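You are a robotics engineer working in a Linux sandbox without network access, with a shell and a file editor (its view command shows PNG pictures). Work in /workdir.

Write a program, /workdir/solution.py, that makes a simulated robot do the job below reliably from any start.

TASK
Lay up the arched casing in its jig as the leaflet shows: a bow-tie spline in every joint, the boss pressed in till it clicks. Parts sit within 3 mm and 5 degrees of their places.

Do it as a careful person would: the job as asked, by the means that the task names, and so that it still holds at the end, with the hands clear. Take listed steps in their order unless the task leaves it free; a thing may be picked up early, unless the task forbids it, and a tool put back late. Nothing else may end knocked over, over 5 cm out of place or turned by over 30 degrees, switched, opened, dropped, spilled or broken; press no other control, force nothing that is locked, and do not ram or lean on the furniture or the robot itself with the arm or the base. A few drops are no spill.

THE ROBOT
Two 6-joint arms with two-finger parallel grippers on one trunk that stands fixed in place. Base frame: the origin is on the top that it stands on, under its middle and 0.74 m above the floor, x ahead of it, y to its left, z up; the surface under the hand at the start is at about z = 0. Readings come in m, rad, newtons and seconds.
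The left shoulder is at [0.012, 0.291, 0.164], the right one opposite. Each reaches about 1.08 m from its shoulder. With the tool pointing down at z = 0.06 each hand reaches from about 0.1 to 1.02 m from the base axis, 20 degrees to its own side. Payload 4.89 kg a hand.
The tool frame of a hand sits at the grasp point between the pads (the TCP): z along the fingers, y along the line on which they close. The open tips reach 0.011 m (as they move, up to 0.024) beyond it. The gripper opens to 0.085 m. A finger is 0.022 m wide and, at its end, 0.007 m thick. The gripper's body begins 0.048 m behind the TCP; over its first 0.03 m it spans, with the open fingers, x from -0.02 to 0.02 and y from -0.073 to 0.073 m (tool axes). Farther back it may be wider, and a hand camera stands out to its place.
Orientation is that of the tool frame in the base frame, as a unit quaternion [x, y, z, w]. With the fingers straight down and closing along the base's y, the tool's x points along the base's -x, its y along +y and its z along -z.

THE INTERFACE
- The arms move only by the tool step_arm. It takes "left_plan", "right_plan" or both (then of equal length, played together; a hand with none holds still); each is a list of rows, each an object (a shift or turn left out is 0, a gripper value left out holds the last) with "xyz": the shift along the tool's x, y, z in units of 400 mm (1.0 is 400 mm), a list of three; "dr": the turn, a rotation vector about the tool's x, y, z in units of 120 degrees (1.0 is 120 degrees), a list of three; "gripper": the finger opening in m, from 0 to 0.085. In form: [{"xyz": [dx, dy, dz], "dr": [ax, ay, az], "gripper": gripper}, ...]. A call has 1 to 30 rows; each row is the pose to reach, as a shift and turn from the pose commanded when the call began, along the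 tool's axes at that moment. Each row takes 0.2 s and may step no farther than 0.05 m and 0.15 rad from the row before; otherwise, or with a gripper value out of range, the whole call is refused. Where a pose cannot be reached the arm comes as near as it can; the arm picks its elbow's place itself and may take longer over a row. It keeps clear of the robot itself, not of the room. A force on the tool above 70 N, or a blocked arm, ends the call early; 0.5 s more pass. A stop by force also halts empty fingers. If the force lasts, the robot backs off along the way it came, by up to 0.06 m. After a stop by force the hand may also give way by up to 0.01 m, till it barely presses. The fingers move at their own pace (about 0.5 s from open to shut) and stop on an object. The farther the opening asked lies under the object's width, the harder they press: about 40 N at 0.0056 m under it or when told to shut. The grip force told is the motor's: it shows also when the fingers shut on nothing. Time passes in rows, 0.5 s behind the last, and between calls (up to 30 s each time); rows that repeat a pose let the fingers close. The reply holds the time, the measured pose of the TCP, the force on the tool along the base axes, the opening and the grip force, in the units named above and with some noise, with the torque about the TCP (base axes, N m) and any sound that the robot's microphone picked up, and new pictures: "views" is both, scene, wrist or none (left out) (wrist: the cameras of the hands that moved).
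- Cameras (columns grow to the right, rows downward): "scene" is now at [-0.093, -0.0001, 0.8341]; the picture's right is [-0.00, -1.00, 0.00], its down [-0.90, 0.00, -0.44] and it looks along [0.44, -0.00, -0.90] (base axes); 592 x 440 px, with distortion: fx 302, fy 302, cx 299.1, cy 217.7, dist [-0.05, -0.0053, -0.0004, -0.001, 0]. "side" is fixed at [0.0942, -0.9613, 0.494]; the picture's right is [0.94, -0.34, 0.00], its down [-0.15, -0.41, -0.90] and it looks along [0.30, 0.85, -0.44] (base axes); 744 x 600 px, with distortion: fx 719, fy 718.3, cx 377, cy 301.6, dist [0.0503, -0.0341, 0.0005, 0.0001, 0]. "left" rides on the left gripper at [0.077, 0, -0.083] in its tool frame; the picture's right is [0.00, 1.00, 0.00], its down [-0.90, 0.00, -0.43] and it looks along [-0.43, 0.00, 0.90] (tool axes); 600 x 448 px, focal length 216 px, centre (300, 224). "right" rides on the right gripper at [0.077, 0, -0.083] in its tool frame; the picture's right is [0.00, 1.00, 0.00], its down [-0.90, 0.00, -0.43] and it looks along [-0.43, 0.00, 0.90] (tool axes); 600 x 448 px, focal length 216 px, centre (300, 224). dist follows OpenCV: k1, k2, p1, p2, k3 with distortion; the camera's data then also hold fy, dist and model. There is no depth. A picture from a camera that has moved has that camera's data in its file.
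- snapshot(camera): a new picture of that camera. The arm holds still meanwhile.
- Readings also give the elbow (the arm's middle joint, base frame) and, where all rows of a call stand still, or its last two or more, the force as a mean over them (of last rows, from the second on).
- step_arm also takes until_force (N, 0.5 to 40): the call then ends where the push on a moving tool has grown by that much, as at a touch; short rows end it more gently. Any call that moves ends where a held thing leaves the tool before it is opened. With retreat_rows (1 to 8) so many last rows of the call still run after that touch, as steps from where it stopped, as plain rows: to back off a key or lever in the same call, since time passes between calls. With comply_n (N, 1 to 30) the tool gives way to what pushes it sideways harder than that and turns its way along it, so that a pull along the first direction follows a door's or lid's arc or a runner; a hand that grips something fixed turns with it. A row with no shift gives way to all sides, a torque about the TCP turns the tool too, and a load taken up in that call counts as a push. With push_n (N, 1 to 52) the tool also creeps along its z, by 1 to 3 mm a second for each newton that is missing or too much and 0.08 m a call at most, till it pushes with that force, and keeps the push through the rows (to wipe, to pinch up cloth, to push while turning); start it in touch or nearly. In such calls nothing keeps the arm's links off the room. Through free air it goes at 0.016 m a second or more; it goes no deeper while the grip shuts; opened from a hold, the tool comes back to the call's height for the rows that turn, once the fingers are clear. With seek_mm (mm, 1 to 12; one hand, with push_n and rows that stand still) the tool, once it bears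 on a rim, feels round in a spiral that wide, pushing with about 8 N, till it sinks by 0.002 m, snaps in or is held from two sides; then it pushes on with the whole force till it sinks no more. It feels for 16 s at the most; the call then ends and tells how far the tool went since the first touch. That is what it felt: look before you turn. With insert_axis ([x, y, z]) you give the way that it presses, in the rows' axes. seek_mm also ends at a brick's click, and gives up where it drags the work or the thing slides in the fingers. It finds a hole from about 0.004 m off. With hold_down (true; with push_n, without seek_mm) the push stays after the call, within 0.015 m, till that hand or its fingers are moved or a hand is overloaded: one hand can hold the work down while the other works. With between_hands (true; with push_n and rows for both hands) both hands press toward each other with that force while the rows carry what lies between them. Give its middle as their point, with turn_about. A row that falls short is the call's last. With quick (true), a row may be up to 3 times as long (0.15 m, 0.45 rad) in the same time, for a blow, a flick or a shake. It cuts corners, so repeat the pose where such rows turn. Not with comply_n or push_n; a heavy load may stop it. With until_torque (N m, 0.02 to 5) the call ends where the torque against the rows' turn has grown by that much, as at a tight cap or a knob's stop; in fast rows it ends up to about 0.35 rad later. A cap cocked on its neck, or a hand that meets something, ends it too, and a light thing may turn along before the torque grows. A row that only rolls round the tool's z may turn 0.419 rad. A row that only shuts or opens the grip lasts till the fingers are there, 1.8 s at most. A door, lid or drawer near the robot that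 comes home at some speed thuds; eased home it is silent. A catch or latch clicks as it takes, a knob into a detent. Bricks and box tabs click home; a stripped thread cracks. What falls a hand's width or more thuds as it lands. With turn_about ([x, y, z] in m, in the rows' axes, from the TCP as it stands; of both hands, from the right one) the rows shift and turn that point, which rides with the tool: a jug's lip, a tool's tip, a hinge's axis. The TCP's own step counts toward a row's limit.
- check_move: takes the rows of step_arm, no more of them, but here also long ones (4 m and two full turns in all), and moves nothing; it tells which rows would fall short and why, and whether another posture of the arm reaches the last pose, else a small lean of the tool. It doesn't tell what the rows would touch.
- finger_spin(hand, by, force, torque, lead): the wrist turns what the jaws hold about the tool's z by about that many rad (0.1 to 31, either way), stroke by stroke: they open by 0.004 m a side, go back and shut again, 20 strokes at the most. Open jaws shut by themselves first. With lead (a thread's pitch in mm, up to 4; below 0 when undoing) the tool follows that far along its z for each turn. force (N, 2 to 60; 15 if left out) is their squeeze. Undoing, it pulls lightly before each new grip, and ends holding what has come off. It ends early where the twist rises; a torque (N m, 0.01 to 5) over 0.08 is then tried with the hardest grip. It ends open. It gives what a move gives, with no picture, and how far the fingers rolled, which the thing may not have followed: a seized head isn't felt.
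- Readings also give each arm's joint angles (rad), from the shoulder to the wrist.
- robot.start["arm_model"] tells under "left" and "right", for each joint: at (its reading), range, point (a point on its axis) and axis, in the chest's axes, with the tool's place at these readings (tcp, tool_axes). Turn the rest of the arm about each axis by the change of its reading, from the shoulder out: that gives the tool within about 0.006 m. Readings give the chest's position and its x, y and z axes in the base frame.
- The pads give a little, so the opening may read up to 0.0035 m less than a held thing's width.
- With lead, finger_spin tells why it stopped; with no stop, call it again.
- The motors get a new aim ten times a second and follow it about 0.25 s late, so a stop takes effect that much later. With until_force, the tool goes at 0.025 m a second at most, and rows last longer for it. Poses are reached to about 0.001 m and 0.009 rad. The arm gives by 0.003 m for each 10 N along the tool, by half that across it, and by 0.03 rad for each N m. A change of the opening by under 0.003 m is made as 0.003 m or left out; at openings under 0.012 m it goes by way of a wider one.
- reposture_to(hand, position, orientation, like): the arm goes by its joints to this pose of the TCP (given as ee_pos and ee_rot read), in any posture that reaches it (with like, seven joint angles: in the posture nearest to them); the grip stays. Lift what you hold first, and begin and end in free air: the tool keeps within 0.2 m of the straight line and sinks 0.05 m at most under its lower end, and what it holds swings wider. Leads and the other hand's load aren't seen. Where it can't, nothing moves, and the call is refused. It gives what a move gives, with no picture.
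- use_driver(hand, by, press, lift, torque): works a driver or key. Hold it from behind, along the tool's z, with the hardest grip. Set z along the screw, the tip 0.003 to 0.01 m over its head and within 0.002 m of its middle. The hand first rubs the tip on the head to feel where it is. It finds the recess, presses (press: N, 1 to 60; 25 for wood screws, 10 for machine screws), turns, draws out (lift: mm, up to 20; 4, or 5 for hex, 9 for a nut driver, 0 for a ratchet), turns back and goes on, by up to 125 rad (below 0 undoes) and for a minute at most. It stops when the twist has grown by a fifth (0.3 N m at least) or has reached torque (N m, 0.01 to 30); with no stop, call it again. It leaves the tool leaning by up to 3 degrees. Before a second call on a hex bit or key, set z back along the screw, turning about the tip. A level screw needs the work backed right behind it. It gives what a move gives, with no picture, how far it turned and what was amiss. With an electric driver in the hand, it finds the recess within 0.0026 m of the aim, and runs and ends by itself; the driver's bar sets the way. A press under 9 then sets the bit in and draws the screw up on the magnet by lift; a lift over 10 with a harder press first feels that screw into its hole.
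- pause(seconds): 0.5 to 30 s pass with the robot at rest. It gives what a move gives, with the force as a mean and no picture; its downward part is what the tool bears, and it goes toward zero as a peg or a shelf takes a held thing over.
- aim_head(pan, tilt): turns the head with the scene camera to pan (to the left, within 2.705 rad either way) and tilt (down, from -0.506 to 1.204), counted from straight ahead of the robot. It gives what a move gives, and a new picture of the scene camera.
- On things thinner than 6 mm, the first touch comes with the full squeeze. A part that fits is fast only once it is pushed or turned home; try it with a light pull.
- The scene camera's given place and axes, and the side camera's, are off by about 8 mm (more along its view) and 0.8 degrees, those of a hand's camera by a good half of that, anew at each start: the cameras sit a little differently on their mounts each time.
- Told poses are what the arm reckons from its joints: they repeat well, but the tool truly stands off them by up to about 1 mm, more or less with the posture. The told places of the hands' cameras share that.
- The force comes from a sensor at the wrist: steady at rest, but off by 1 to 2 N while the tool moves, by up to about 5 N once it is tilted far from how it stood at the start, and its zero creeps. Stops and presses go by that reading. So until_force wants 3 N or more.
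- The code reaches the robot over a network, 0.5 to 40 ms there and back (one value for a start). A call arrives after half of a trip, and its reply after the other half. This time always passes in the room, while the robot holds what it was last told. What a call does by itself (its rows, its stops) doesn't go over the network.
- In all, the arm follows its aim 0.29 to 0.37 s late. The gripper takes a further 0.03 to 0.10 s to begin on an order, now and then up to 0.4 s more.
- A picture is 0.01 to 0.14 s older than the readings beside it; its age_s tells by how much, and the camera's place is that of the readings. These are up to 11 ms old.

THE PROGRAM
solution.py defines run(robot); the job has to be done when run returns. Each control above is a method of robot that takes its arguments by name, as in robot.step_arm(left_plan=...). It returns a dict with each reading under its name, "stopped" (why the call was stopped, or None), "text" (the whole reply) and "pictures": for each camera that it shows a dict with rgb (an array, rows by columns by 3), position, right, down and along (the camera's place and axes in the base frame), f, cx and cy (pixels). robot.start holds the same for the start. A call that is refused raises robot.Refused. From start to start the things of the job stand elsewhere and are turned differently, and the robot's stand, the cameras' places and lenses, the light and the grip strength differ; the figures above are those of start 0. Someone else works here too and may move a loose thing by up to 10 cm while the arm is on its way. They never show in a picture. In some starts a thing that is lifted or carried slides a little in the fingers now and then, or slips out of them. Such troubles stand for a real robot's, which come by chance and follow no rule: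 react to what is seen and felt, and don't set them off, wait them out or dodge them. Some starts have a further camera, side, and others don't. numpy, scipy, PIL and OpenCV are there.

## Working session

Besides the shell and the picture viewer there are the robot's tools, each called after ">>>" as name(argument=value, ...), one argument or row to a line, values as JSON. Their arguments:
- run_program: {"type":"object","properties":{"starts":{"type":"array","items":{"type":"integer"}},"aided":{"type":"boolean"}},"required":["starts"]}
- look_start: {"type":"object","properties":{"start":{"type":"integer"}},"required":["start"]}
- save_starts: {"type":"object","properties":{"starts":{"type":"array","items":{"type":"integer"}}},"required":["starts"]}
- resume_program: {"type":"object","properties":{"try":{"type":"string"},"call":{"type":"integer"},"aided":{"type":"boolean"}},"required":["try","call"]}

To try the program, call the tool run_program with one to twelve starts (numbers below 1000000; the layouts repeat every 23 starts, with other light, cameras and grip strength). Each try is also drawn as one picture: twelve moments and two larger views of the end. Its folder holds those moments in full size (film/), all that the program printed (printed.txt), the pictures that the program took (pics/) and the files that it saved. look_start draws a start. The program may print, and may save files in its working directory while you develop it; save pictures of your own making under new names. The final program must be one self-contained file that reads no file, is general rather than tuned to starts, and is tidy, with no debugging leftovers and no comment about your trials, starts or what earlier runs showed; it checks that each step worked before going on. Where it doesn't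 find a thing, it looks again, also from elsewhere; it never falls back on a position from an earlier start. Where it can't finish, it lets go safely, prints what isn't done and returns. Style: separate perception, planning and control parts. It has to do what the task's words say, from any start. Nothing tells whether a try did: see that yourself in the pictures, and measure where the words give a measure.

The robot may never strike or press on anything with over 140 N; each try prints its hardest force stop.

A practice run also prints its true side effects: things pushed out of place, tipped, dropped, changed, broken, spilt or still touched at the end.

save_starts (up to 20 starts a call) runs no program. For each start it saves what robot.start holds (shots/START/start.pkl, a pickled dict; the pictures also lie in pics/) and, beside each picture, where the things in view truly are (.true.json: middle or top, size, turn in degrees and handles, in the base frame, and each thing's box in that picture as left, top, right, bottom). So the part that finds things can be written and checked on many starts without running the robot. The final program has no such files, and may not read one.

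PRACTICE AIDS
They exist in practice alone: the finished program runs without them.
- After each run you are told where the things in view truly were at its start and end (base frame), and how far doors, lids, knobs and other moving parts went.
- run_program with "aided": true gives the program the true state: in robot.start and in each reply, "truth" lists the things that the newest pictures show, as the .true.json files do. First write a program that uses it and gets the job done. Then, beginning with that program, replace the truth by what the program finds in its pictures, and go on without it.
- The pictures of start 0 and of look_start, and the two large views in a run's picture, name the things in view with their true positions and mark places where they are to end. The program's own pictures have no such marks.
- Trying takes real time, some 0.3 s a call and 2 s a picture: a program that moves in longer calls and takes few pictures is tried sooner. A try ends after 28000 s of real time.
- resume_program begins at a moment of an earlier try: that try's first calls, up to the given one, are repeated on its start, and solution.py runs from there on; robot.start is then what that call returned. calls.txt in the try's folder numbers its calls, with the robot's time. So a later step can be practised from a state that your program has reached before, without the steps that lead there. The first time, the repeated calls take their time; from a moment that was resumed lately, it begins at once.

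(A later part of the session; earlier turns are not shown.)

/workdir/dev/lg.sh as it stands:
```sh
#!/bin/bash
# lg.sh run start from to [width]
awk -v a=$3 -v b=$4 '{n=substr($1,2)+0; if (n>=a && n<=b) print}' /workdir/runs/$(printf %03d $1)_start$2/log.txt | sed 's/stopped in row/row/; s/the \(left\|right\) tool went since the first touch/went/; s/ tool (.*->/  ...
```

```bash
                if self.load:
                    self.put_aside()
                return self.use(None)
            except Setback:
                continue
        if self.load:
            self.driver.move(self.hand, [moved(self.driver.told[self.hand], -0.3 * UP)], until_force=5)
            self.driver.fingers(self.hand, self.load[1].opening)
            self.back_off()


def run(robot):
    joiner = Joiner(Driver(robot))
    for step in (joiner.assemble, joiner.wind_up):
        try:
            step()
        except (Setback, Stuck, robot.Refused) as reason:
            print(f"Stopped: {reason}.")
    slots = joiner.world.slots if joiner.world else make_slots()
    missing = [slot.name for slot in slots if not slot.part]
    print("Not done: " + ", ".join(missing) + "." if missing else "The casing is laid up, and the boss is home.")
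E
python - <<'E'
from edit import sub
sub('50_plan.py',('RELEASE = 0.003\n','RELEASE = 0.003\nFASTEST = 0.049\n'))
s=open('/workdir/src/90_dev.py').read()
a=s.index("_spy(Job, 'look'"); b=s.index("_run = run")
s=s[:a]+'''_spy(Scout, 'look', lambda r, j: f"  look {j.hand} {len(j.world.loose)} known, lacking {[s.name for s in j.world.lacking()]} strays {len(j.world.strays)}")
_spy(Joiner, 'choose', lambda r, j, s: f"{r[1].kind.upper()} {r[0].shape.name} {_pose(r[0].pose)} {r[1].hand} w{r[1].width} cost {r[1].cost:.1f} lean {np.degrees(np.arccos(min(1, -(r[0].pose @ r[1].hold)[2, 2]))):.0f} -> {_pose(r[1].goal)}")
_spy(Joiner, 'insert', lambda r, j, s, g, h: f"  insert {r} {_d(g, j.driver.tool(j.hand) @ inv(h))}")
_spy(Joiner, 'fill', None, lambda j, s: f"== {s.name} t={j.driver.reading['clock']}")
_spy(Joiner, 'set_down', None, lambda j, g: f"  set down at {_pose(g)}")
_spy(Scout, 'travel', lambda r, *a, **k: not r and '  TRAVEL FAILED')
_spy(Scout, 'find_missing', None, lambda j, p: j.world.lacking() and f"FIND MISSING {[s.name for s in j.world.lacking()]} {p}")
_spy(World, 'find_on_jig', lambda r, w, v, s, c: f"  on jig {s.name}: {s not in w.lacking() and _pose(w.loose[-1].pose)}")
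_TROUBLE = []
def _setback(s, text): _say('SETBACK', text); _TROUBLE.append(f'#{_CALLS[0]} {text}'); Exception.__init__(s, text)
Setback.__init__ = _setback
'''+s[b:]
s=s.replace("if before: _say(before(*a, **k))","if before and before(*a, **k): _say(before(*a, **k))")
s=s.replace("'s cpu')","'s cpu', '; '.join(_TROUBLE)[:600])")
s=s.replace('''            _CALLS[0] += 1
''','''            _CALLS[0] += 1
            if name == 'step_arm' and _SABOTAGE and not _ECHO[0] and len(kw) == 1:
                (key, rows), = kw.items(); h = key[:-5]; last = s.last
                if last[h + '_gripper_force'] > 10 and last[h + '_finger_gap'] > 0.008 and len(rows) > 3 and last[h + '_ee_pos'][2] > 0.07 and s.rng.random() < _SABOTAGE:
                    n = max(1, len(rows) - int(s.rng.integers(0, 6))); _say('SABOTAGE'); _TROUBLE.append('SAB')
                    kw = {key: rows[:n - 1] + [dict(rows[n - 1], gripper=0.085), dict(rows[n - 1], gripper=0.085), dict(rows[n - 1], gripper=0.0), dict(rows[n - 1], gripper=0.0)]}
''')
s=s.replace("            if not _ECHO[0]: _LOG","            if name == 'step_arm': s.last = rep\n            if not _ECHO[0]: _LOG")
s=s.replace("s.r, s.start, s.Refused = r, r.start, r.Refused","s.r, s.start, s.Refused, s.last = r, r.start, r.Refused, r.start\n        s.rng = np.random.default_rng(int(r.start['pictures']['scene']['rgb'].sum()))")
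s=s.replace("_ECHO = [False]","_ECHO = [False]\n_SABOTAGE = 0")
open('/workdir/src/90_dev.py','w').write(s)
E
cat /workdir/build.sh
cat > t_plan.py <<'E'
from t_parts import *
import sys
def world_of(s):
    jig,L,l=J[s]; jy=(jig-(l-L))[1,3]; jx=(jig-(l-L))[0,3]
    tb=np.float32([[-.095,jy-.6],[.77,jy-.6],[.77,jy+.6],[-.095,jy+.6]])
    W=World(tb,Thing(JIG,flat(0.256 if jx>.24 else jx,jy,0,-90*DEG)),Thing(LEAFLET,L))
    for t in truth.things(s):
        sh=NAME.get(t['name'][:3])
        if sh: W.loose.append(Thing(sh,flat(*t['centre'][:2],0,t['yaw']*DEG)@flat(0,-sh.centre[1])))
    W.bare=np.min([footprint_distance(t,W.spots) for t in W.things()],0)>0.005
    return W
def lean(T): return int(np.degrees(np.arccos(min(1,-T[2,2]))).round())
class D:
    def tool(s,h): return Arm(h,cur[h]).tools[0]
if __name__=='__main__':
  for s in map(int,sys.argv[1:]):
    W=world_of(s); t0=time.time(); out=[]; cur={h:PARKED for h in HANDS}; job=Joiner(D()); job.world=W
    def no(p): raise Setback('x')
    job.look_at=no
    def paths(p,c):
        sp=Space(W,c.hand); a=p.pose@c.hold; b=c.goal@c.hold; A,B=(posture_for(c.hand,moved(T,STANDOFF*way_out(T))) for T in (a,b))
        p1=sp.path(cur[c.hand],A,c.opening); p2=c.kind=='drag' or Space(W,c.hand,away=p).path(A,B,c.width,apply(inv(c.hold),p.shape.corners))
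        for h in HANDS: cur[h]=PARKED
        cur[c.hand]=B; job.hand=c.hand
        return ('' if p1 else '!P1')+('' if p2 else '!P2')+(f'^{max(lean(t) for t in p2)}' if p2 and p2 is not True and max(lean(t) for t in p2)>60 else '')
    for slot in W.slots:
        for k in range(4):
            try: p,c=job.choose(slot)
            except Setback:
                p=[p for p in W.loose if p.shape is slot.shape][0]; out.append(f"<<NO {slot.name} {p.middle[:2].round(2)}>>"); break
            t=paths(p,c)
            if c.kind=='seat':
                if c.cost>2.5 or t: out.append(f"{slot.shape.name[:3]}{c.hand[0]}{lean(c.goal@c.hold)}:{c.cost:.0f}"+t)
                break
            out.append(f"[{c.kind} {slot.shape.name[:3]} {p.middle[:2].round(2)}>{c.goal[:2,3].round(2)} {c.hand[0]}{lean(c.goal@c.hold)}:{c.cost:.0f}{t}]"); p.pose=c.goal
        else: out.append(f'<<LOOP {slot.name}>>')
        W.loose.remove(p); p.pose=W.place_of(slot); slot.part=p
    print(s,round(time.time()-t0),' '.join(out),flush=True)
E
cd /workdir && ./build.sh dev && cd dev && (python t_plan.py 2 5 19 14 8 0 1 3 4 6 7 9 > /tmp/p1.txt 2>&1 & python t_plan.py 10 11 12 13 15 16 17 18 20 21 22 > /tmp/p2.txt 2>&1; wait; cat /tmp/p1.txt /tmp/p2.txt)
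```

```text
#!/bin/bash
# build.sh [dev]: join the sections into solution.py (dev adds the recorder)
cd /workdir
cat src/[1-8]*.py > dev/sol.py
cp dev/sol.py solution.py
[ "$1" = dev ] && cat src/9*.py >> solution.py
exit 0
2 9 [drag seg [0.19 0.45]>[0.32 0.49] l23:7]
5 8 segr30:11
19 7 impr20:5 splr0:6 bosr30:3
14 9 
8 8 segr30:4 splr0:4 spll10:7
0 8 
1 9 spll10:3
3 10 segl30:4
4 10 [shift spl [ 0.14 -0.53]>[ 0.29 -0.65] r30:5]
6 9 segr0:8!P1 spll10:5
7 9 
9 10 [drag seg [0.19 0.37]>[0.31 0.41] l23:7]
10 9 segr20:3
11 9 segr30:4 [shift spl [ 0.2 -0.5]>[ 0.36 -0.54] r20:5] bosr30:3
12 8 
13 8 spll10:5
15 9 splr0:5 [shift spl [ 0.23 -0.5 ]>[ 0.38 -0.42] r20:5]
16 8 segl20:3
17 9 segr20:10
18 9 bosr20:3
20 10 
21 11 segr20:6 [shift spl [ 0.18 -0.47]>[ 0.38 -0.39] r30:5] [shift spl [ 0.14 -0.56]>[ 0.35 -0.56] r38:6]
22 10 impl30:5 segr0:4!P1 segl20:5
```

>>> run_program(
  starts=[2,5,9,14,17,18,19,20,21,22],
  aided=true,
)

```text
start 2: the program ran to its end; ended at 560 s after 322 calls; force stops 0; side effects: none; picture: runs/011_start2/film.png
truly, at the start (base frame, m): tapered keystone middle [0.37, -0.366, 0.015], turned 174.0 degrees; reeded impost block middle [0.235, -0.228, 0.011], turned -164.0 degrees; reeded impost block middle [0.502, -0.221, 0.011], turned 51.0 degrees; curved casing segment middle [0.095, 0.203, 0.011], turned 56.0 degrees; curved casing segment middle [0.192, 0.45, 0.011], turned -86.0 degrees; curved casing segment middle [0.385, 0.375, 0.011], turned -3.0 degrees; curved casing segment middle [0.416, 0.568, 0.011], turned 72.0 degrees; bow-tie spline middle [0.223, -0.47, 0.012], turned -54.0 degrees; bow-tie spline middle [0.391, -0.196, 0.012], turned 79.0 degrees; bow-tie spline middle [0.151, -0.284,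 0.012], turned -23.0 degrees; bow-tie spline middle [0.394, -0.286, 0.012], turned -38.0 degrees; bow-tie spline middle [0.114, -0.104, 0.012], turned -1.0 degrees; bow-tie spline middle [0.587, -0.28, 0.012], turned 99.0 degrees; round walnut boss middle [0.163, -0.02, 0.01], turned 32.0 degrees; leaflet middle [0.61, 0.091, 0.133], turned -89.0 degrees
truly, at the end (base frame, m): tapered keystone middle [0.422, 0.069, 0.033], turned -90.0 degrees; reeded impost block middle [0.232, 0.224, 0.029], turned -90.0 degrees; reeded impost block middle [0.232, -0.084, 0.029], turned -90.0 degrees; curved casing segment middle [0.308, -0.071, 0.029], turned -160.0 degrees; curved casing segment middle [0.388, 0.143, 0.029], turned -61.0 degrees; curved casing segment middle [0.387, -0.004, 0.029], turned -119.0 degrees; curved casing segment middle [0.308, 0.211, 0.029], turned -20.0 degrees; bow-tie spline middle [0.408, 0.094, 0.042], turned -171.0 degrees; bow-tie spline middle [0.256, -0.084, 0.042], turned -91.0 degrees; bow-tie spline middle [0.255, 0.224, 0.042], turned -90.0 degrees; bow-tie spline middle [0.408, 0.045, 0.042], turned 171.0 degrees; bow-tie spline middle [0.356, -0.047, 0.042], turned 131.0 degrees; bow-tie spline middle [0.356, 0.187, 0.042], turned 50.0 degrees; round walnut boss middle [0.445, 0.069, 0.05], turned -74.0 degrees
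The casing is laid up, and the boss is home.
322 calls 627 s real 26 s cpu

start 5: the program ran to its end; ended at 562 s after 323 calls; force stops 0; side effects: none; picture: runs/011_start5/film.png
truly, at the start (base frame, m): tapered keystone middle [0.474, -0.372, 0.015], turned 31.0 degrees; reeded impost block middle [0.12, -0.287, 0.011], turned -153.0 degrees; reeded impost block middle [0.211, -0.477, 0.011], turned -1.0 degrees; curved casing segment middle [0.333, 0.236, 0.011], turned -56.0 degrees; curved casing segment middle [0.19, 0.384, 0.011], turned -87.0 degrees; curved casing segment middle [0.561, 0.283, 0.011], turned 22.0 degrees; curved casing segment middle [0.393, 0.46, 0.011], turned -172.0 degrees; bow-tie spline middle [0.316, -0.27, 0.012], turned -50.0 degrees; bow-tie spline middle [0.216, -0.563, 0.012], turned 159.0 degrees; bow-tie spline middle [0.254, -0.282, 0.012], turned -17.0 degrees; bow-tie spline middle [0.357, -0.373, 0.012], turned 170.0 degrees; bow-tie spline middle [0.101, -0.13, 0.012], turned -144.0 degrees; bow-tie spline middle [0.486, -0.276, 0.012], turned 79.0 degrees; round walnut boss middle [0.442, -0.579, 0.01], turned -66.0 degrees; leaflet middle [0.62, -0.027, 0.133], turned -89.0 degrees; glued panel middle [0.4, -0.88, 0.07], turned 0.0 degrees
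truly, at the end (base frame, m): tapered keystone middle [0.422, -0.029, 0.033], turned -90.0 degrees; reeded impost block middle [0.232, -0.184, 0.029], turned -90.0 degrees; reeded impost block middle [0.232, 0.124, 0.029], turned -90.0 degrees; curved casing segment middle [0.308, -0.171, 0.029], turned -160.0 degrees; curved casing segment middle [0.387, 0.044, 0.029], turned -61.0 degrees; curved casing segment middle [0.308, 0.111, 0.029], turned -20.0 degrees; curved casing segment middle [0.387, -0.104, 0.029], turned -119.0 degrees; bow-tie spline middle [0.256, -0.184, 0.042], turned 90.0 degrees; bow-tie spline middle [0.408, -0.005, 0.042], turned -171.0 degrees; bow-tie spline middle [0.356, 0.087, 0.042], turned -130.0 degrees; bow-tie spline middle [0.256, 0.124, 0.042], turned 90.0 degrees; bow-tie spline middle [0.356, -0.147, 0.042], turned 130.0 degrees; bow-tie spline middle [0.408, -0.055, 0.042], turned -9.0 degrees; round walnut boss middle [0.445, -0.029, 0.05], turned -154.0 degrees
The casing is laid up, and the boss is home.
323 calls 576 s real 26 s cpu #161 the hand cannot get there; #164 the hand cannot get there; #167 the hand cannot get there; #170 the hand cannot get there; #173 a part is not where it was

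start 9: the program ran to its end; ended at 526 s after 324 calls; force stops 0; side effects: none; picture: runs/011_start9/film.png
truly, at the start (base frame, m): tapered keystone middle [0.479, -0.235, 0.015], turned 75.0 degrees; reeded impost block middle [0.003, -0.26, 0.011], turned 164.0 degrees; reeded impost block middle [0.465, -0.372, 0.011], turned 69.0 degrees; curved casing segment middle [0.191, 0.374, 0.011], turned 70.0 degrees; curved casing segment middle [0.259, 0.5, 0.011], turned 173.0 degrees; curved casing segment middle [0.374, 0.333, 0.011], turned -1.0 degrees; curved casing segment middle [0.422, 0.526, 0.011], turned -99.0 degrees; bow-tie spline middle [0.151, 0.033, 0.012], turned 161.0 degrees; bow-tie spline middle [0.182, -0.208, 0.012], turned 148.0 degrees; bow-tie spline middle [0.09, -0.062, 0.012], turned -169.0 degrees; bow-tie spline middle [0.245, -0.292, 0.012], turned -118.0 degrees; bow-tie spline middle [0.104, -0.266, 0.012], turned 128.0 degrees; bow-tie spline middle [0.273, -0.22, 0.012], turned 51.0 degrees; round walnut boss middle [0.345, -0.261, 0.01], turned 95.0 degrees; leaflet middle [0.606, 0.059, 0.133], turned -89.0 degrees
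truly, at the end (base frame, m): tapered keystone middle [0.422, 0.07, 0.033], turned -90.0 degrees; reeded impost block middle [0.232, 0.224, 0.029], turned -90.0 degrees; reeded impost block middle [0.232, -0.084, 0.029], turned -90.0 degrees; curved casing segment middle [0.387, 0.144, 0.029], turned -60.0 degrees; curved casing segment middle [0.308, 0.211, 0.029], turned -20.0 degrees; curved casing segment middle [0.308, -0.07, 0.029], turned -160.0 degrees; curved casing segment middle [0.387, -0.003, 0.029], turned -119.0 degrees; bow-tie spline middle [0.256, -0.083, 0.042], turned -90.0 degrees; bow-tie spline middle [0.408, 0.046, 0.042], turned -9.0 degrees; bow-tie spline middle [0.408, 0.094, 0.042], turned -171.0 degrees; bow-tie spline middle [0.256, 0.224, 0.042], turned -90.0 degrees; bow-tie spline middle [0.355, 0.188, 0.042], turned 49.0 degrees; bow-tie spline middle [0.356, -0.047, 0.042], turned -49.0 degrees; round walnut boss middle [0.445, 0.07, 0.05], turned -1.0 degrees
The casing is laid up, and the boss is home.
324 calls 560 s real 28 s cpu #67 the fingers did not shut on the part

start 14: the program ran to its end; ended at 650 s after 361 calls; force stops 0; side effects: none; picture: runs/011_start14/film.png
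truly, at the start (base frame, m): tapered keystone middle [0.103, -0.068, 0.015], turned 68.0 degrees; reeded impost block middle [0.206, -0.351, 0.011], turned 79.0 degrees; reeded impost block middle [0.612, -0.386, 0.011], turned 45.0 degrees; curved casing segment middle [0.518, 0.475, 0.011], turned 149.0 degrees; curved casing segment middle [0.217, 0.42, 0.011], turned -180.0 degrees; curved casing segment middle [0.422, 0.358, 0.011], turned -8.0 degrees; curved casing segment middle [0.243, 0.58, 0.011], turned 18.0 degrees; bow-tie spline middle [0.105, -0.195, 0.012], turned 93.0 degrees; bow-tie spline middle [0.255, -0.15, 0.012], turned -90.0 degrees; bow-tie spline middle [0.458, -0.204, 0.012], turned 143.0 degrees; bow-tie spline middle [0.519, -0.158, 0.012], turned 23.0 degrees; bow-tie spline middle [0.284, -0.321, 0.012], turned 102.0 degrees; bow-tie spline middle [0.417, -0.28, 0.012], turned 54.0 degrees; round walnut boss middle [0.372, -0.399, 0.01], turned 136.0 degrees; leaflet middle [0.619, 0.104, 0.133], turned -93.0 degrees
truly, at the end (base frame, m): tapered keystone middle [0.422, 0.07, 0.033], turned -90.0 degrees; reeded impost block middle [0.232, 0.224, 0.029], turned -90.0 degrees; reeded impost block middle [0.231, -0.084, 0.029], turned -90.0 degrees; curved casing segment middle [0.387, -0.004, 0.029], turned -120.0 degrees; curved casing segment middle [0.387, 0.144, 0.029], turned -61.0 degrees; curved casing segment middle [0.307, -0.071, 0.029], turned -160.0 degrees; curved casing segment middle [0.308, 0.211, 0.029], turned -20.0 degrees; bow-tie spline middle [0.256, 0.225, 0.042], turned 90.0 degrees; bow-tie spline middle [0.408, 0.094, 0.042], turned 10.0 degrees; bow-tie spline middle [0.355, -0.048, 0.042],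 turned -50.0 degrees; bow-tie spline middle [0.255, -0.085, 0.042], turned -90.0 degrees; bow-tie spline middle [0.356, 0.187, 0.042], turned 49.0 degrees; bow-tie spline middle [0.408, 0.045, 0.042], turned -10.0 degrees; round walnut boss middle [0.445, 0.07, 0.05], turned 32.0 degrees
The casing is laid up, and the boss is home.
361 calls 712 s real 32 s cpu #98 the fingers met something; #200 there is no room for the fingers; #203 there is no room for the fingers; #206 there is no room for the fingers

start 17: the program ran to its end; ended at 562 s after 320 calls; force stops 0; side effects: none; picture: runs/011_start17/film.png
truly, at the start (base frame, m): tapered keystone middle [0.351, -0.272, 0.015], turned 112.0 degrees; reeded impost block middle [0.351, -0.419, 0.011], turned 55.0 degrees; reeded impost block middle [0.553, -0.307, 0.011], turned -143.0 degrees; curved casing segment middle [0.113, 0.286, 0.011], turned -141.0 degrees; curved casing segment middle [0.216, 0.467, 0.011], turned 144.0 degrees; curved casing segment middle [0.322, 0.316, 0.011], turned 177.0 degrees; curved casing segment middle [0.398, 0.461, 0.011], turned 143.0 degrees; bow-tie spline middle [0.354, -0.353, 0.012], turned 81.0 degrees; bow-tie spline middle [0.475, -0.487, 0.012], turned 120.0 degrees; bow-tie spline middle [0.106, -0.253, 0.012], turned -180.0 degrees; bow-tie spline middle [0.206, -0.414, 0.012], turned 160.0 degrees; bow-tie spline middle [0.12, -0.146, 0.012], turned -124.0 degrees; bow-tie spline middle [0.447, -0.351, 0.012], turned 32.0 degrees; round walnut boss middle [0.057, -0.28, 0.01], turned -159.0 degrees; leaflet middle [0.625, 0.005, 0.133], turned -87.0 degrees
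truly, at the end (base frame, m): tapered keystone middle [0.422, 0.02, 0.033], turned -90.0 degrees; reeded impost block middle [0.232, 0.174, 0.029], turned -90.0 degrees; reeded impost block middle [0.232, -0.134, 0.029], turned -90.0 degrees; curved casing segment middle [0.387, 0.093, 0.029], turned -61.0 degrees; curved casing segment middle [0.308, 0.161, 0.029], turned -20.0 degrees; curved casing segment middle [0.307, -0.121, 0.029], turned -160.0 degrees; curved casing segment middle [0.387, -0.055, 0.029], turned -120.0 degrees; bow-tie spline middle [0.356, -0.098, 0.042], turned -50.0 degrees; bow-tie spline middle [0.256, 0.174, 0.042], turned 90.0 degrees; bow-tie spline middle [0.357, 0.137, 0.042], turned -130.0 degrees; bow-tie spline middle [0.408, 0.044, 0.042], turned -171.0 degrees; bow-tie spline middle [0.256, -0.134, 0.042], turned 90.0 degrees; bow-tie spline middle [0.408, -0.006, 0.042], turned -9.0 degrees; round walnut boss middle [0.445, 0.02, 0.05], turned 126.0 degrees
The casing is laid up, and the boss is home.
320 calls 614 s real 26 s cpu #96 the fingers met something

start 18: the program ran to its end; ended at 541 s after 316 calls; force stops 0; side effects: none; picture: runs/011_start18/film.png
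truly, at the start (base frame, m): tapered keystone middle [0.547, -0.431, 0.015], turned 137.0 degrees; reeded impost block middle [0.391, -0.643, 0.011], turned 174.0 degrees; reeded impost block middle [0.485, -0.597, 0.011], turned 4.0 degrees; curved casing segment middle [0.258, 0.189, 0.011], turned -58.0 degrees; curved casing segment middle [0.118, 0.177, 0.011], turned 43.0 degrees; curved casing segment middle [0.398, 0.158, 0.011], turned 0.0 degrees; curved casing segment middle [0.384, 0.349, 0.011], turned -61.0 degrees; bow-tie spline middle [0.142, -0.151, 0.012], turned -120.0 degrees; bow-tie spline middle [0.234, -0.476, 0.012], turned -131.0 degrees; bow-tie spline middle [0.285, -0.413, 0.012], turned 145.0 degrees; bow-tie spline middle [0.082, -0.229, 0.012], turned 136.0 degrees; bow-tie spline middle [0.391, -0.389, 0.012], turned 140.0 degrees; bow-tie spline middle [0.334, -0.503, 0.012], turned 152.0 degrees; round walnut boss middle [0.044, -0.567, 0.01], turned -7.0 degrees; leaflet middle [0.626, -0.023, 0.133], turned -88.0 degrees; glued panel middle [0.4, -0.98, 0.07], turned 0.0 degrees
truly, at the end (base frame, m): tapered keystone middle [0.422, -0.13, 0.033], turned -90.0 degrees; reeded impost block middle [0.232, 0.025, 0.029], turned -90.0 degrees; reeded impost block middle [0.232, -0.284, 0.029], turned -90.0 degrees; curved casing segment middle [0.307, -0.271, 0.029], turned -160.0 degrees; curved casing segment middle [0.308, 0.011, 0.029], turned -20.0 degrees; curved casing segment middle [0.387, -0.204, 0.029], turned -120.0 degrees; curved casing segment middle [0.387, -0.056, 0.029], turned -61.0 degrees; bow-tie spline middle [0.255, -0.284, 0.042], turned 90.0 degrees; bow-tie spline middle [0.408, -0.106, 0.042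], turned -171.0 degrees; bow-tie spline middle [0.256, 0.025, 0.042], turned 90.0 degrees; bow-tie spline middle [0.356, -0.013, 0.042], turned 50.0 degrees; bow-tie spline middle [0.355, -0.248, 0.042], turned -50.0 degrees; bow-tie spline middle [0.408, -0.155, 0.042], turned -9.0 degrees; round walnut boss middle [0.445, -0.13, 0.05], turned -112.0 degrees
The casing is laid up, and the boss is home.
316 calls 579 s real 25 s cpu

start 19: the program ran to its end; ended at 576 s after 363 calls; force stops 0; side effects: none; picture: runs/011_start19/film.png
truly, at the start (base frame, m): tapered keystone middle [0.358, -0.349, 0.015], turned -20.0 degrees; reeded impost block middle [0.163, -0.549, 0.011], turned 113.0 degrees; reeded impost block middle [0.555, -0.425, 0.011], turned 1.0 degrees; curved casing segment middle [0.149, 0.064, 0.011], turned 102.0 degrees; curved casing segment middle [0.286, 0.355, 0.011], turned 68.0 degrees; curved casing segment middle [0.556, 0.308, 0.011], turned -122.0 degrees; curved casing segment middle [0.419, 0.438, 0.011], turned -80.0 degrees; bow-tie spline middle [0.204, -0.431, 0.012], turned 13.0 degrees; bow-tie spline middle [0.197, -0.281, 0.012], turned 13.0 degrees; bow-tie spline middle [0.464, -0.426, 0.012], turned 148.0 degrees; bow-tie spline middle [0.338, -0.544, 0.012], turned -79.0 degrees; bow-tie spline middle [0.172, -0.152, 0.012], turned -152.0 degrees; bow-tie spline middle [0.309, -0.454, 0.012], turned -2.0 degrees; round walnut boss middle [-0.003, -0.316, 0.01], turned -175.0 degrees; leaflet middle [0.61, -0.067, 0.133], turned -90.0 degrees; glued panel middle [0.4, -0.88, 0.07], turned 0.0 degrees
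truly, at the end (base frame, m): tapered keystone middle [0.422, -0.03, 0.033], turned -90.0 degrees; reeded impost block middle [0.231, 0.124, 0.029], turned -90.0 degrees; reeded impost block middle [0.232, -0.184, 0.029], turned -90.0 degrees; curved casing segment middle [0.387, -0.104, 0.029], turned -120.0 degrees; curved casing segment middle [0.307, -0.171, 0.029], turned -160.0 degrees; curved casing segment middle [0.387, 0.045, 0.029], turned -60.0 degrees; curved casing segment middle [0.307, 0.112, 0.029], turned -20.0 degrees; bow-tie spline middle [0.356, -0.148, 0.042], turned 130.0 degrees; bow-tie spline middle [0.255, -0.184, 0.042], turned -90.0 degrees; bow-tie spline middle [0.408, -0.055, 0.042], turned -9.0 degrees; bow-tie spline middle [0.255, 0.125, 0.042], turned -90.0 degrees; bow-tie spline middle [0.408, -0.005, 0.042], turned -171.0 degrees; bow-tie spline middle [0.355, 0.088, 0.042], turned 50.0 degrees; round walnut boss middle [0.445, -0.03, 0.05], turned 137.0 degrees
The casing is laid up, and the boss is home.
363 calls 676 s real 32 s cpu #103 the fingers met something; #110 the fingers met something; #117 the fingers met something; #124 the fingers met something; #148 the fingers met something; #152 there is no room for the fingers; #337 there is no room for the fingers

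start 20: the program ran to its end; ended at 493 s after 303 calls; force stops 0; side effects: none; picture: runs/011_start20/film.png
truly, at the start (base frame, m): tapered keystone middle [0.575, -0.234, 0.015], turned -45.0 degrees; reeded impost block middle [0.45, -0.254, 0.011], turned 83.0 degrees; reeded impost block middle [0.413, -0.432, 0.011], turned 86.0 degrees; curved casing segment middle [0.084, 0.228, 0.011], turned -146.0 degrees; curved casing segment middle [0.271, 0.439, 0.011], turned 155.0 degrees; curved casing segment middle [0.426, 0.369, 0.011], turned 131.0 degrees; curved casing segment middle [0.595, 0.419, 0.011], turned -139.0 degrees; bow-tie spline middle [0.383, -0.186, 0.012], turned 137.0 degrees; bow-tie spline middle [0.57, -0.357, 0.012], turned -53.0 degrees; bow-tie spline middle [0.306, -0.288, 0.012], turned -64.0 degrees; bow-tie spline middle [0.447, -0.181, 0.012], turned -100.0 degrees; bow-tie spline middle [0.103, -0.102, 0.012], turned -111.0 degrees; bow-tie spline middle [0.318, -0.368, 0.012], turned 136.0 degrees; round walnut boss middle [0.244, -0.322, 0.01], turned -154.0 degrees; leaflet middle [0.63, 0.077, 0.133], turned -89.0 degrees
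truly, at the end (base frame, m): tapered keystone middle [0.422, 0.07, 0.033], turned -90.0 degrees; reeded impost block middle [0.232, -0.084, 0.029], turned -90.0 degrees; reeded impost block middle [0.231, 0.224, 0.029], turned -90.0 degrees; curved casing segment middle [0.308, -0.071, 0.029], turned -160.0 degrees; curved casing segment middle [0.307, 0.211, 0.029], turned -20.0 degrees; curved casing segment middle [0.387, -0.004, 0.029], turned -119.0 degrees; curved casing segment middle [0.387, 0.144, 0.029], turned -60.0 degrees; bow-tie spline middle [0.255, -0.084, 0.042], turned -90.0 degrees; bow-tie spline middle [0.408, 0.094, 0.042], turned -171.0 degrees; bow-tie spline middle [0.256, 0.224, 0.042], turned -90.0 degrees; bow-tie spline middle [0.408, 0.046, 0.042], turned 171.0 degrees; bow-tie spline middle [0.356, -0.048, 0.042], turned 131.0 degrees; bow-tie spline middle [0.356, 0.187, 0.042], turned 50.0 degrees; round walnut boss middle [0.445, 0.07, 0.05], turned 102.0 degrees
The casing is laid up, and the boss is home.
303 calls 584 s real 25 s cpu #130 a part slipped out of the fingers

start 21: the program ran to its end; ended at 554 s after 333 calls; force stops 0; side effects: none; picture: runs/011_start21/film.png
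truly, at the start (base frame, m): tapered keystone middle [0.604, -0.362, 0.015], turned 165.0 degrees; reeded impost block middle [0.453, -0.508, 0.011], turned -173.0 degrees; reeded impost block middle [0.448, -0.402, 0.011], turned -120.0 degrees; curved casing segment middle [0.122, 0.147, 0.011], turned -97.0 degrees; curved casing segment middle [0.2, 0.358, 0.011], turned -130.0 degrees; curved casing segment middle [0.515, 0.266, 0.011], turned -166.0 degrees; curved casing segment middle [0.425, 0.428, 0.011], turned 82.0 degrees; bow-tie spline middle [0.29, -0.34, 0.012], turned -24.0 degrees; bow-tie spline middle [0.183, -0.467, 0.012], turned 120.0 degrees; bow-tie spline middle [0.366, -0.333, 0.012], turned 57.0 degrees; bow-tie spline middle [0.392, -0.572, 0.012], turned -76.0 degrees; bow-tie spline middle [0.137, -0.563, 0.012], turned 6.0 degrees; bow-tie spline middle [0.43, -0.326, 0.012], turned 115.0 degrees; round walnut boss middle [0.378, -0.473, 0.01], turned 174.0 degrees; glued panel middle [0.4, -0.88, 0.07], turned 0.0 degrees; leaflet middle [0.605, -0.054, 0.133], turned -93.0 degrees
truly, at the end (base frame, m): tapered keystone middle [0.422, -0.03, 0.033], turned -90.0 degrees; reeded impost block middle [0.231, 0.124, 0.029], turned -90.0 degrees; reeded impost block middle [0.232, -0.184, 0.029], turned -90.0 degrees; curved casing segment middle [0.309, -0.171, 0.029], turned -159.0 degrees; curved casing segment middle [0.387, 0.044, 0.029], turned -60.0 degrees; curved casing segment middle [0.387, -0.103, 0.029], turned -119.0 degrees; curved casing segment middle [0.307, 0.111, 0.029], turned -20.0 degrees; bow-tie spline middle [0.256, 0.124, 0.042], turned -90.0 degrees; bow-tie spline middle [0.355, 0.087, 0.042],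 turned 50.0 degrees; bow-tie spline middle [0.357, -0.147, 0.042], turned -49.0 degrees; bow-tie spline middle [0.408, -0.054, 0.042], turned 171.0 degrees; bow-tie spline middle [0.408, -0.005, 0.042], turned 9.0 degrees; bow-tie spline middle [0.257, -0.184, 0.042], turned -90.0 degrees; round walnut boss middle [0.445, -0.03, 0.05], turned 92.0 degrees
The casing is laid up, and the boss is home.
333 calls 645 s real 28 s cpu

start 22: the program ran to its end; ended at 598 s after 338 calls; force stops 0; side effects: none; picture: runs/011_start22/film.png
truly, at the start (base frame, m): tapered keystone middle [0.5, -0.176, 0.015], turned 61.0 degrees; reeded impost block middle [0.029, -0.299, 0.011], turned 60.0 degrees; reeded impost block middle [0.303, -0.373, 0.011], turned 105.0 degrees; curved casing segment middle [0.225, 0.417, 0.011], turned -89.0 degrees; curved casing segment middle [0.101, 0.606, 0.011], turned -160.0 degrees; curved casing segment middle [0.499, 0.399, 0.011], turned -17.0 degrees; curved casing segment middle [0.462, 0.553, 0.011], turned -91.0 degrees; bow-tie spline middle [-0.008, -0.164, 0.012], turned -34.0 degrees; bow-tie spline middle [0.077, 0.083, 0.012], turned -47.0 degrees; bow-tie spline middle [0.227, -0.165, 0.012], turned -72.0 degrees; bow-tie spline middle [0.099, -0.244, 0.012], turned -18.0 degrees; bow-tie spline middle [0.275, -0.285, 0.012], turned 121.0 degrees; bow-tie spline middle [0.295, -0.205, 0.012], turned 30.0 degrees; round walnut boss middle [0.407, -0.295, 0.01], turned -169.0 degrees; leaflet middle [0.58, 0.124, 0.133], turned -88.0 degrees
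truly, at the end (base frame, m): tapered keystone middle [0.372, 0.12, 0.033], turned -90.0 degrees; reeded impost block middle [0.182, 0.274, 0.029], turned -90.0 degrees; reeded impost block middle [0.182, -0.034, 0.029], turned -90.0 degrees; curved casing segment middle [0.258, 0.261, 0.029], turned -20.0 degrees; curved casing segment middle [0.337, 0.045, 0.029], turned -120.0 degrees; curved casing segment middle [0.337, 0.194, 0.029], turned -61.0 degrees; curved casing segment middle [0.257, -0.021, 0.029], turned -160.0 degrees; bow-tie spline middle [0.358, 0.145, 0.042], turned -171.0 degrees; bow-tie spline middle [0.307, 0.237, 0.042], turned -131.0 degrees; bow-tie spline middle [0.205, -0.034, 0.042], turned 90.0 degrees; bow-tie spline middle [0.206, 0.274, 0.042], turned 90.0 degrees; bow-tie spline middle [0.358, 0.095, 0.042], turned -9.0 degrees; bow-tie spline middle [0.305, 0.002, 0.042], turned -50.0 degrees; round walnut boss middle [0.395, 0.12, 0.05], turned 110.0 degrees
The casing is laid up, and the boss is home.
338 calls 696 s real 29 s cpu #125 the fingers did not shut on the part; #150 the hand cannot get there; #153 the hand cannot get there
```

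```bash
cd /workdir/dev && f(){ echo "-- $1"; ./lg.sh 11 $1 $2 $3 ${4:-170} | grep -v "  look\| look \| hold \| goal \|inspect\|insert"; }; grep -h "DRAG\|SHIFT" ../runs/011_*/log.txt | cut -c1-150; f 5 155 195 260; f 14 92 106; f 14 196 230; f 17 90 100; f 19 96 160; f 19 330 342; f 22 146 156 260
```

```text
#148 DRAG segment (195.1,451.0,-0.0 yaw-85.7 tilt0.0) left w0 cost 6.8 lean 23 -> (323.2,470.6,-0.0 yaw-85.7 tilt0.0)
#241 SHIFT spline (183.6,-467.9,0.0 yaw120.1 tilt0.0) right w0.036 cost 4.9 lean 30 -> (385.3,-380.4,0.0 yaw120.1 tilt0.0)
#276 SHIFT spline (136.9,-564.2,0.0 yaw6.3 tilt0.0) right w0.036 cost 6.2 lean 38 -> (325.3,-550.4,0.0 yaw6.3 tilt0.0)
#176 DRAG segment (568.2,388.9,-0.0 yaw-11.5 tilt0.0) left w0 cost 3.7 lean 11 -> (559.2,453.3,-0.0 yaw-11.5 tilt0.0)
#170 DRAG segment (195.3,383.6,-0.0 yaw-86.2 tilt0.0) right w0 cost 5.5 lean 11 -> (321.8,360.2,-0.0 yaw-86.2 tilt0.0)
#165 DRAG segment (187.9,374.7,0.0 yaw69.9 tilt0.0) left w0 cost 6.9 lean 23 -> (313.0,399.2,0.0 yaw69.9 tilt0.0)
-- 5
#155 == upper left segment t=284.0
#155 SEAT segment (195.3,383.6,-0.0 yaw-86.2 tilt0.0) right w0.0525 cost 8.3 lean 30 -> (390.7,45.5,18.0 yaw-60.5 tilt0.0)
#161 check_move {} ["right hand would fall short: row 2 (row 2: the arm would meet the robot's body; short by 0.016 m and 0.0 rad; no clear posture reaches the last pose from here; it does with the tool turned by [0.0, 0.227, 0.14] rad about the base axes)"] N
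#161 SETBACK the hand cannot get there
#161 SEAT segment (195.3,383.6,-0.0 yaw-86.2 tilt0.0) right w0.0525 cost 8.3 lean 30 -> (390.7,45.5,18.0 yaw-60.5 tilt0.0)
#164 check_move {} ["right hand would fall short: row 2 (row 2: the arm would meet the robot's body; short by 0.016 m and 0.0 rad; no clear posture reaches the last pose from here; it does with the tool turned by [-0.175, 0.157, 0.087] rad about the base axes)
#164 SETBACK the hand cannot get there
#164 SEAT segment (195.3,383.6,-0.0 yaw-86.2 tilt0.0) right w0.0525 cost 9.8 lean 30 -> (390.7,45.5,18.0 yaw-60.5 tilt0.0)
#167 check_move {} ["right hand would fall short: row 2 (row 2: the arm would meet the robot's body; short by 0.014 m and 0.0 rad; no clear posture reaches the last pose from here; it does with the tool turned by [0.017, 0.227, 0.122] rad about the base axes)"
#167 SETBACK the hand cannot get there
#167 SEAT segment (195.3,383.6,-0.0 yaw-86.2 tilt0.0) right w0.0525 cost 9.8 lean 30 -> (390.7,45.5,18.0 yaw-60.5 tilt0.0)
#170 check_move {} ["right hand would fall short: row 2 (row 2: the arm would meet the robot's body; short by 0.014 m and 0.0 rad; no clear posture reaches the last pose from here; it does with the tool turned by [-0.175, 0.175, 0.087] rad about the base axes)
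#170 SETBACK the hand cannot get there
#170 DRAG segment (195.3,383.6,-0.0 yaw-86.2 tilt0.0) right w0 cost 5.5 lean 11 -> (321.8,360.2,-0.0 yaw-86.2 tilt0.0)
#173 SETBACK a part is not where it was
#173 SEAT segment (218.8,312.6,-0.0 yaw-86.1 tilt0.0) right w0.0525 cost 0.0 lean 0 -> (390.7,45.5,18.0 yaw-60.5 tilt0.0)
#193 == bottom right spline t=362.2
#193 SEAT spline (316.1,-271.3,-0.0 yaw130.6 tilt0.0) right w0.036 cost 0.0 lean 0 -> (257.2,-184.2,30.0 yaw-89.8 tilt0.0)
-- 14
#96 step_arm {'until_force': 8} ['row 2 (right hand): TOUCH'] [0.6117, -0.3854, 0.037] [0.2, 0.6, 2.6] 0.072
#98 SETBACK the fingers met something
#98 SEAT impost (560.2,-403.0,-0.0 yaw40.7 tilt0.0) right w0.06 cost 0.0 lean 0 -> (231.5,-83.7,18.0 yaw-90.1 tilt0.0)
-- 14
#196 == upper left segment t=385.7
#196 SEAT segment (216.4,415.5,0.1 yaw-179.8 tilt0.0) left w0.0525 cost 2.1 lean 20 -> (390.2,145.3,18.0 yaw-60.8 tilt0.0)
#200 SETBACK there is no room for the fingers
#200 SEAT segment (216.5,416.0,0.1 yaw180.0 tilt0.0) left w0.0525 cost 3.1 lean 20 -> (390.2,145.3,18.0 yaw-60.8 tilt0.0)
#203 SETBACK there is no room for the fingers
#203 SEAT segment (216.3,416.2,0.0 yaw-179.9 tilt0.0) left w0.0525 cost 7.5 lean 30 -> (390.2,145.3,18.0 yaw-60.8 tilt0.0)
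#206 SETBACK there is no room for the fingers
#206 SEAT segment (216.7,416.4,-0.0 yaw-179.9 tilt0.0) right w0.0525 cost 3.0 lean 10 -> (390.2,145.3,18.0 yaw-60.8 tilt0.0)
#229 == bottom right spline t=442.1
#229 SEAT spline (519.3,-158.3,-0.0 yaw22.9 tilt0.0) right w0.036 cost 0.0 lean 0 -> (255.5,-83.8,30.0 yaw-90.1 tilt0.0)
-- 17
#94 step_arm {'until_force': 8} ['row 2 (right hand): TOUCH'] [0.3212, 0.3119, 0.0385] [-0.3, 0.0, 1.6] 0.066
#96 SETBACK the fingers met something
#96 SEAT segment (280.1,369.0,-0.0 yaw168.6 tilt0.0) right w0.0525 cost 0.0 lean 0 -> (310.1,-124.4,18.0 yaw-159.6 tilt0.0)
-- 19
#101 step_arm {'until_force': 8} ['row 2 (right hand): TOUCH'] [0.1443, 0.0631, 0.031] [-1.9, -0.8, -0.6] 0.0656
#103 SETBACK the fingers met something
#103 SEAT segment (145.6,63.1,-0.0 yaw102.2 tilt0.0) right w0.0525 cost 1.0 lean 0 -> (309.6,-174.3,18.0 yaw-159.7 tilt0.0)
#108 step_arm {'until_force': 8} ['row 2 (right hand): TOUCH'] [0.1438, 0.077, 0.0311] [-0.2, -0.2, 0.1] 0.066
#110 SETBACK the fingers met something
#110 SEAT segment (145.8,63.3,-0.0 yaw102.1 tilt0.0) right w0.0525 cost 1.0 lean 10 -> (309.6,-174.3,18.0 yaw-159.7 tilt0.0)
#115 step_arm {'until_force': 8} ['row 2 (right hand): TOUCH'] [0.1458, 0.0598, 0.0331] [-2.3, -0.7, -0.3] 0.066
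#117 SETBACK the fingers met something
#117 SEAT segment (145.5,63.1,-0.1 yaw102.3 tilt0.0) right w0.0525 cost 1.0 lean 10 -> (309.6,-174.3,18.0 yaw-159.7 tilt0.0)
#122 step_arm {'until_force': 8} ['row 2 (right hand): TOUCH'] [0.1452, 0.0673, 0.0325] [-2.1, -1.1, -0.2] 0.066
#124 SETBACK the fingers met something
#124 SEAT segment (281.7,357.2,0.0 yaw67.8 tilt0.0) right w0.0525 cost 1.0 lean 0 -> (309.6,-174.3,18.0 yaw-159.7 tilt0.0)
#138 step_arm {'until_force': 10} ['row 4 (right hand): TOUCH'] [0.3224, -0.1688, 0.0475] [0.6, 0.2, -0.8] 0.0524
#141 == upper right segment t=230.7
#141 SEAT segment (145.6,63.4,-0.0 yaw102.3 tilt0.0) right w0.0525 cost 0.0 lean 0 -> (390.6,-105.0,18.0 yaw-119.2 tilt0.0)
#146 step_arm {'until_force': 8} ['row 2 (right hand): TOUCH'] [0.1472, 0.0628, 0.0353] [0.2, -0.5, 0.9] 0.0656
#148 SETBACK the fingers met something
#148 SEAT segment (145.6,62.9,-0.0 yaw102.1 tilt0.0) right w0.0525 cost 0.0 lean 0 -> (390.6,-105.0,18.0 yaw-119.2 tilt0.0)
#152 SETBACK there is no room for the fingers
#152 SEAT segment (145.6,63.2,-0.0 yaw102.2 tilt0.0) right w0.0525 cost 1.0 lean 0 -> (390.6,-105.0,18.0 yaw-119.2 tilt0.0)
-- 19
#333 == boss t=529.2
#333 SEAT boss (-2.3,-315.1,-0.0 yaw0.0 tilt0.0) right w0.027 cost 3.1 lean 30 -> (444.7,-29.7,43.0 yaw-59.9 tilt0.0)
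#337 SETBACK there is no room for the fingers
#337 SEAT boss (-2.9,-315.0,-0.0 yaw14.8 tilt0.0) right w0.027 cost 3.1 lean 30 -> (444.7,-29.7,43.0 yaw-29.9 tilt0.0)
-- 22
#150 TRAVEL FAILED
#150 SETBACK the hand cannot get there
#150 SEAT segment (228.2,416.0,-0.0 yaw-89.0 tilt0.0) right w0.0525 cost 4.3 lean 0 -> (258.8,263.9,18.0 yaw-20.2 tilt0.0)
#153 TRAVEL FAILED
#153 SETBACK the hand cannot get there
#153 SEAT segment (228.2,416.0,-0.0 yaw-89.0 tilt0.0) right w0.0525 cost 4.8 lean 30 -> (258.8,263.9,18.0 yaw-20.2 tilt0.0)
```

```bash
cd /workdir; ls; ls src dev; wc -l src/*; cat build.sh
```

```text
build.sh
dev
pics
runs
shots
solution.py
src
start0
view
dev:
avg.py
calls.py
col.py
collect.py
data
ds.py
edit.py
epi.py
fitjig.py
fitparts.py
geo.py
hist.py
jigfit.pkl
jigs.pkl
layouts.py
lg.sh
lib0.py
lib1.py
mounts.pkl
near.py
ortho.py
ov.py
pic.py
probe.py
probefit.py
rec.py
replay.py
slides.py
sol.py
src_v10
stick.py
t2.py
t_bias.py
t_boss.py
t_calib.py
t_fitedges.py
t_fitmodel.py
t_hold.py
t_hold2.py
t_parts.py
t_plan.py
t_ref.py
t_scene.py
truth.py

src:
10_shapes.py
20_robot.py
30_vision.py
40_world.py
50_plan.py
60_control.py
70_job.py
90_dev.py
   339 src/10_shapes.py
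   108 src/20_robot.py
   364 src/30_vision.py
   218 src/40_world.py
   391 src/50_plan.py
    85 src/60_control.py
   454 src/70_job.py
    97 src/90_dev.py
  2056 total
#!/bin/bash
# build.sh [dev]: join the sections into solution.py (dev adds the recorder)
cd /workdir
cat src/[1-8]*.py > dev/sol.py
cp dev/sol.py solution.py
[ "$1" = dev ] && cat src/9*.py >> solution.py
exit 0
```

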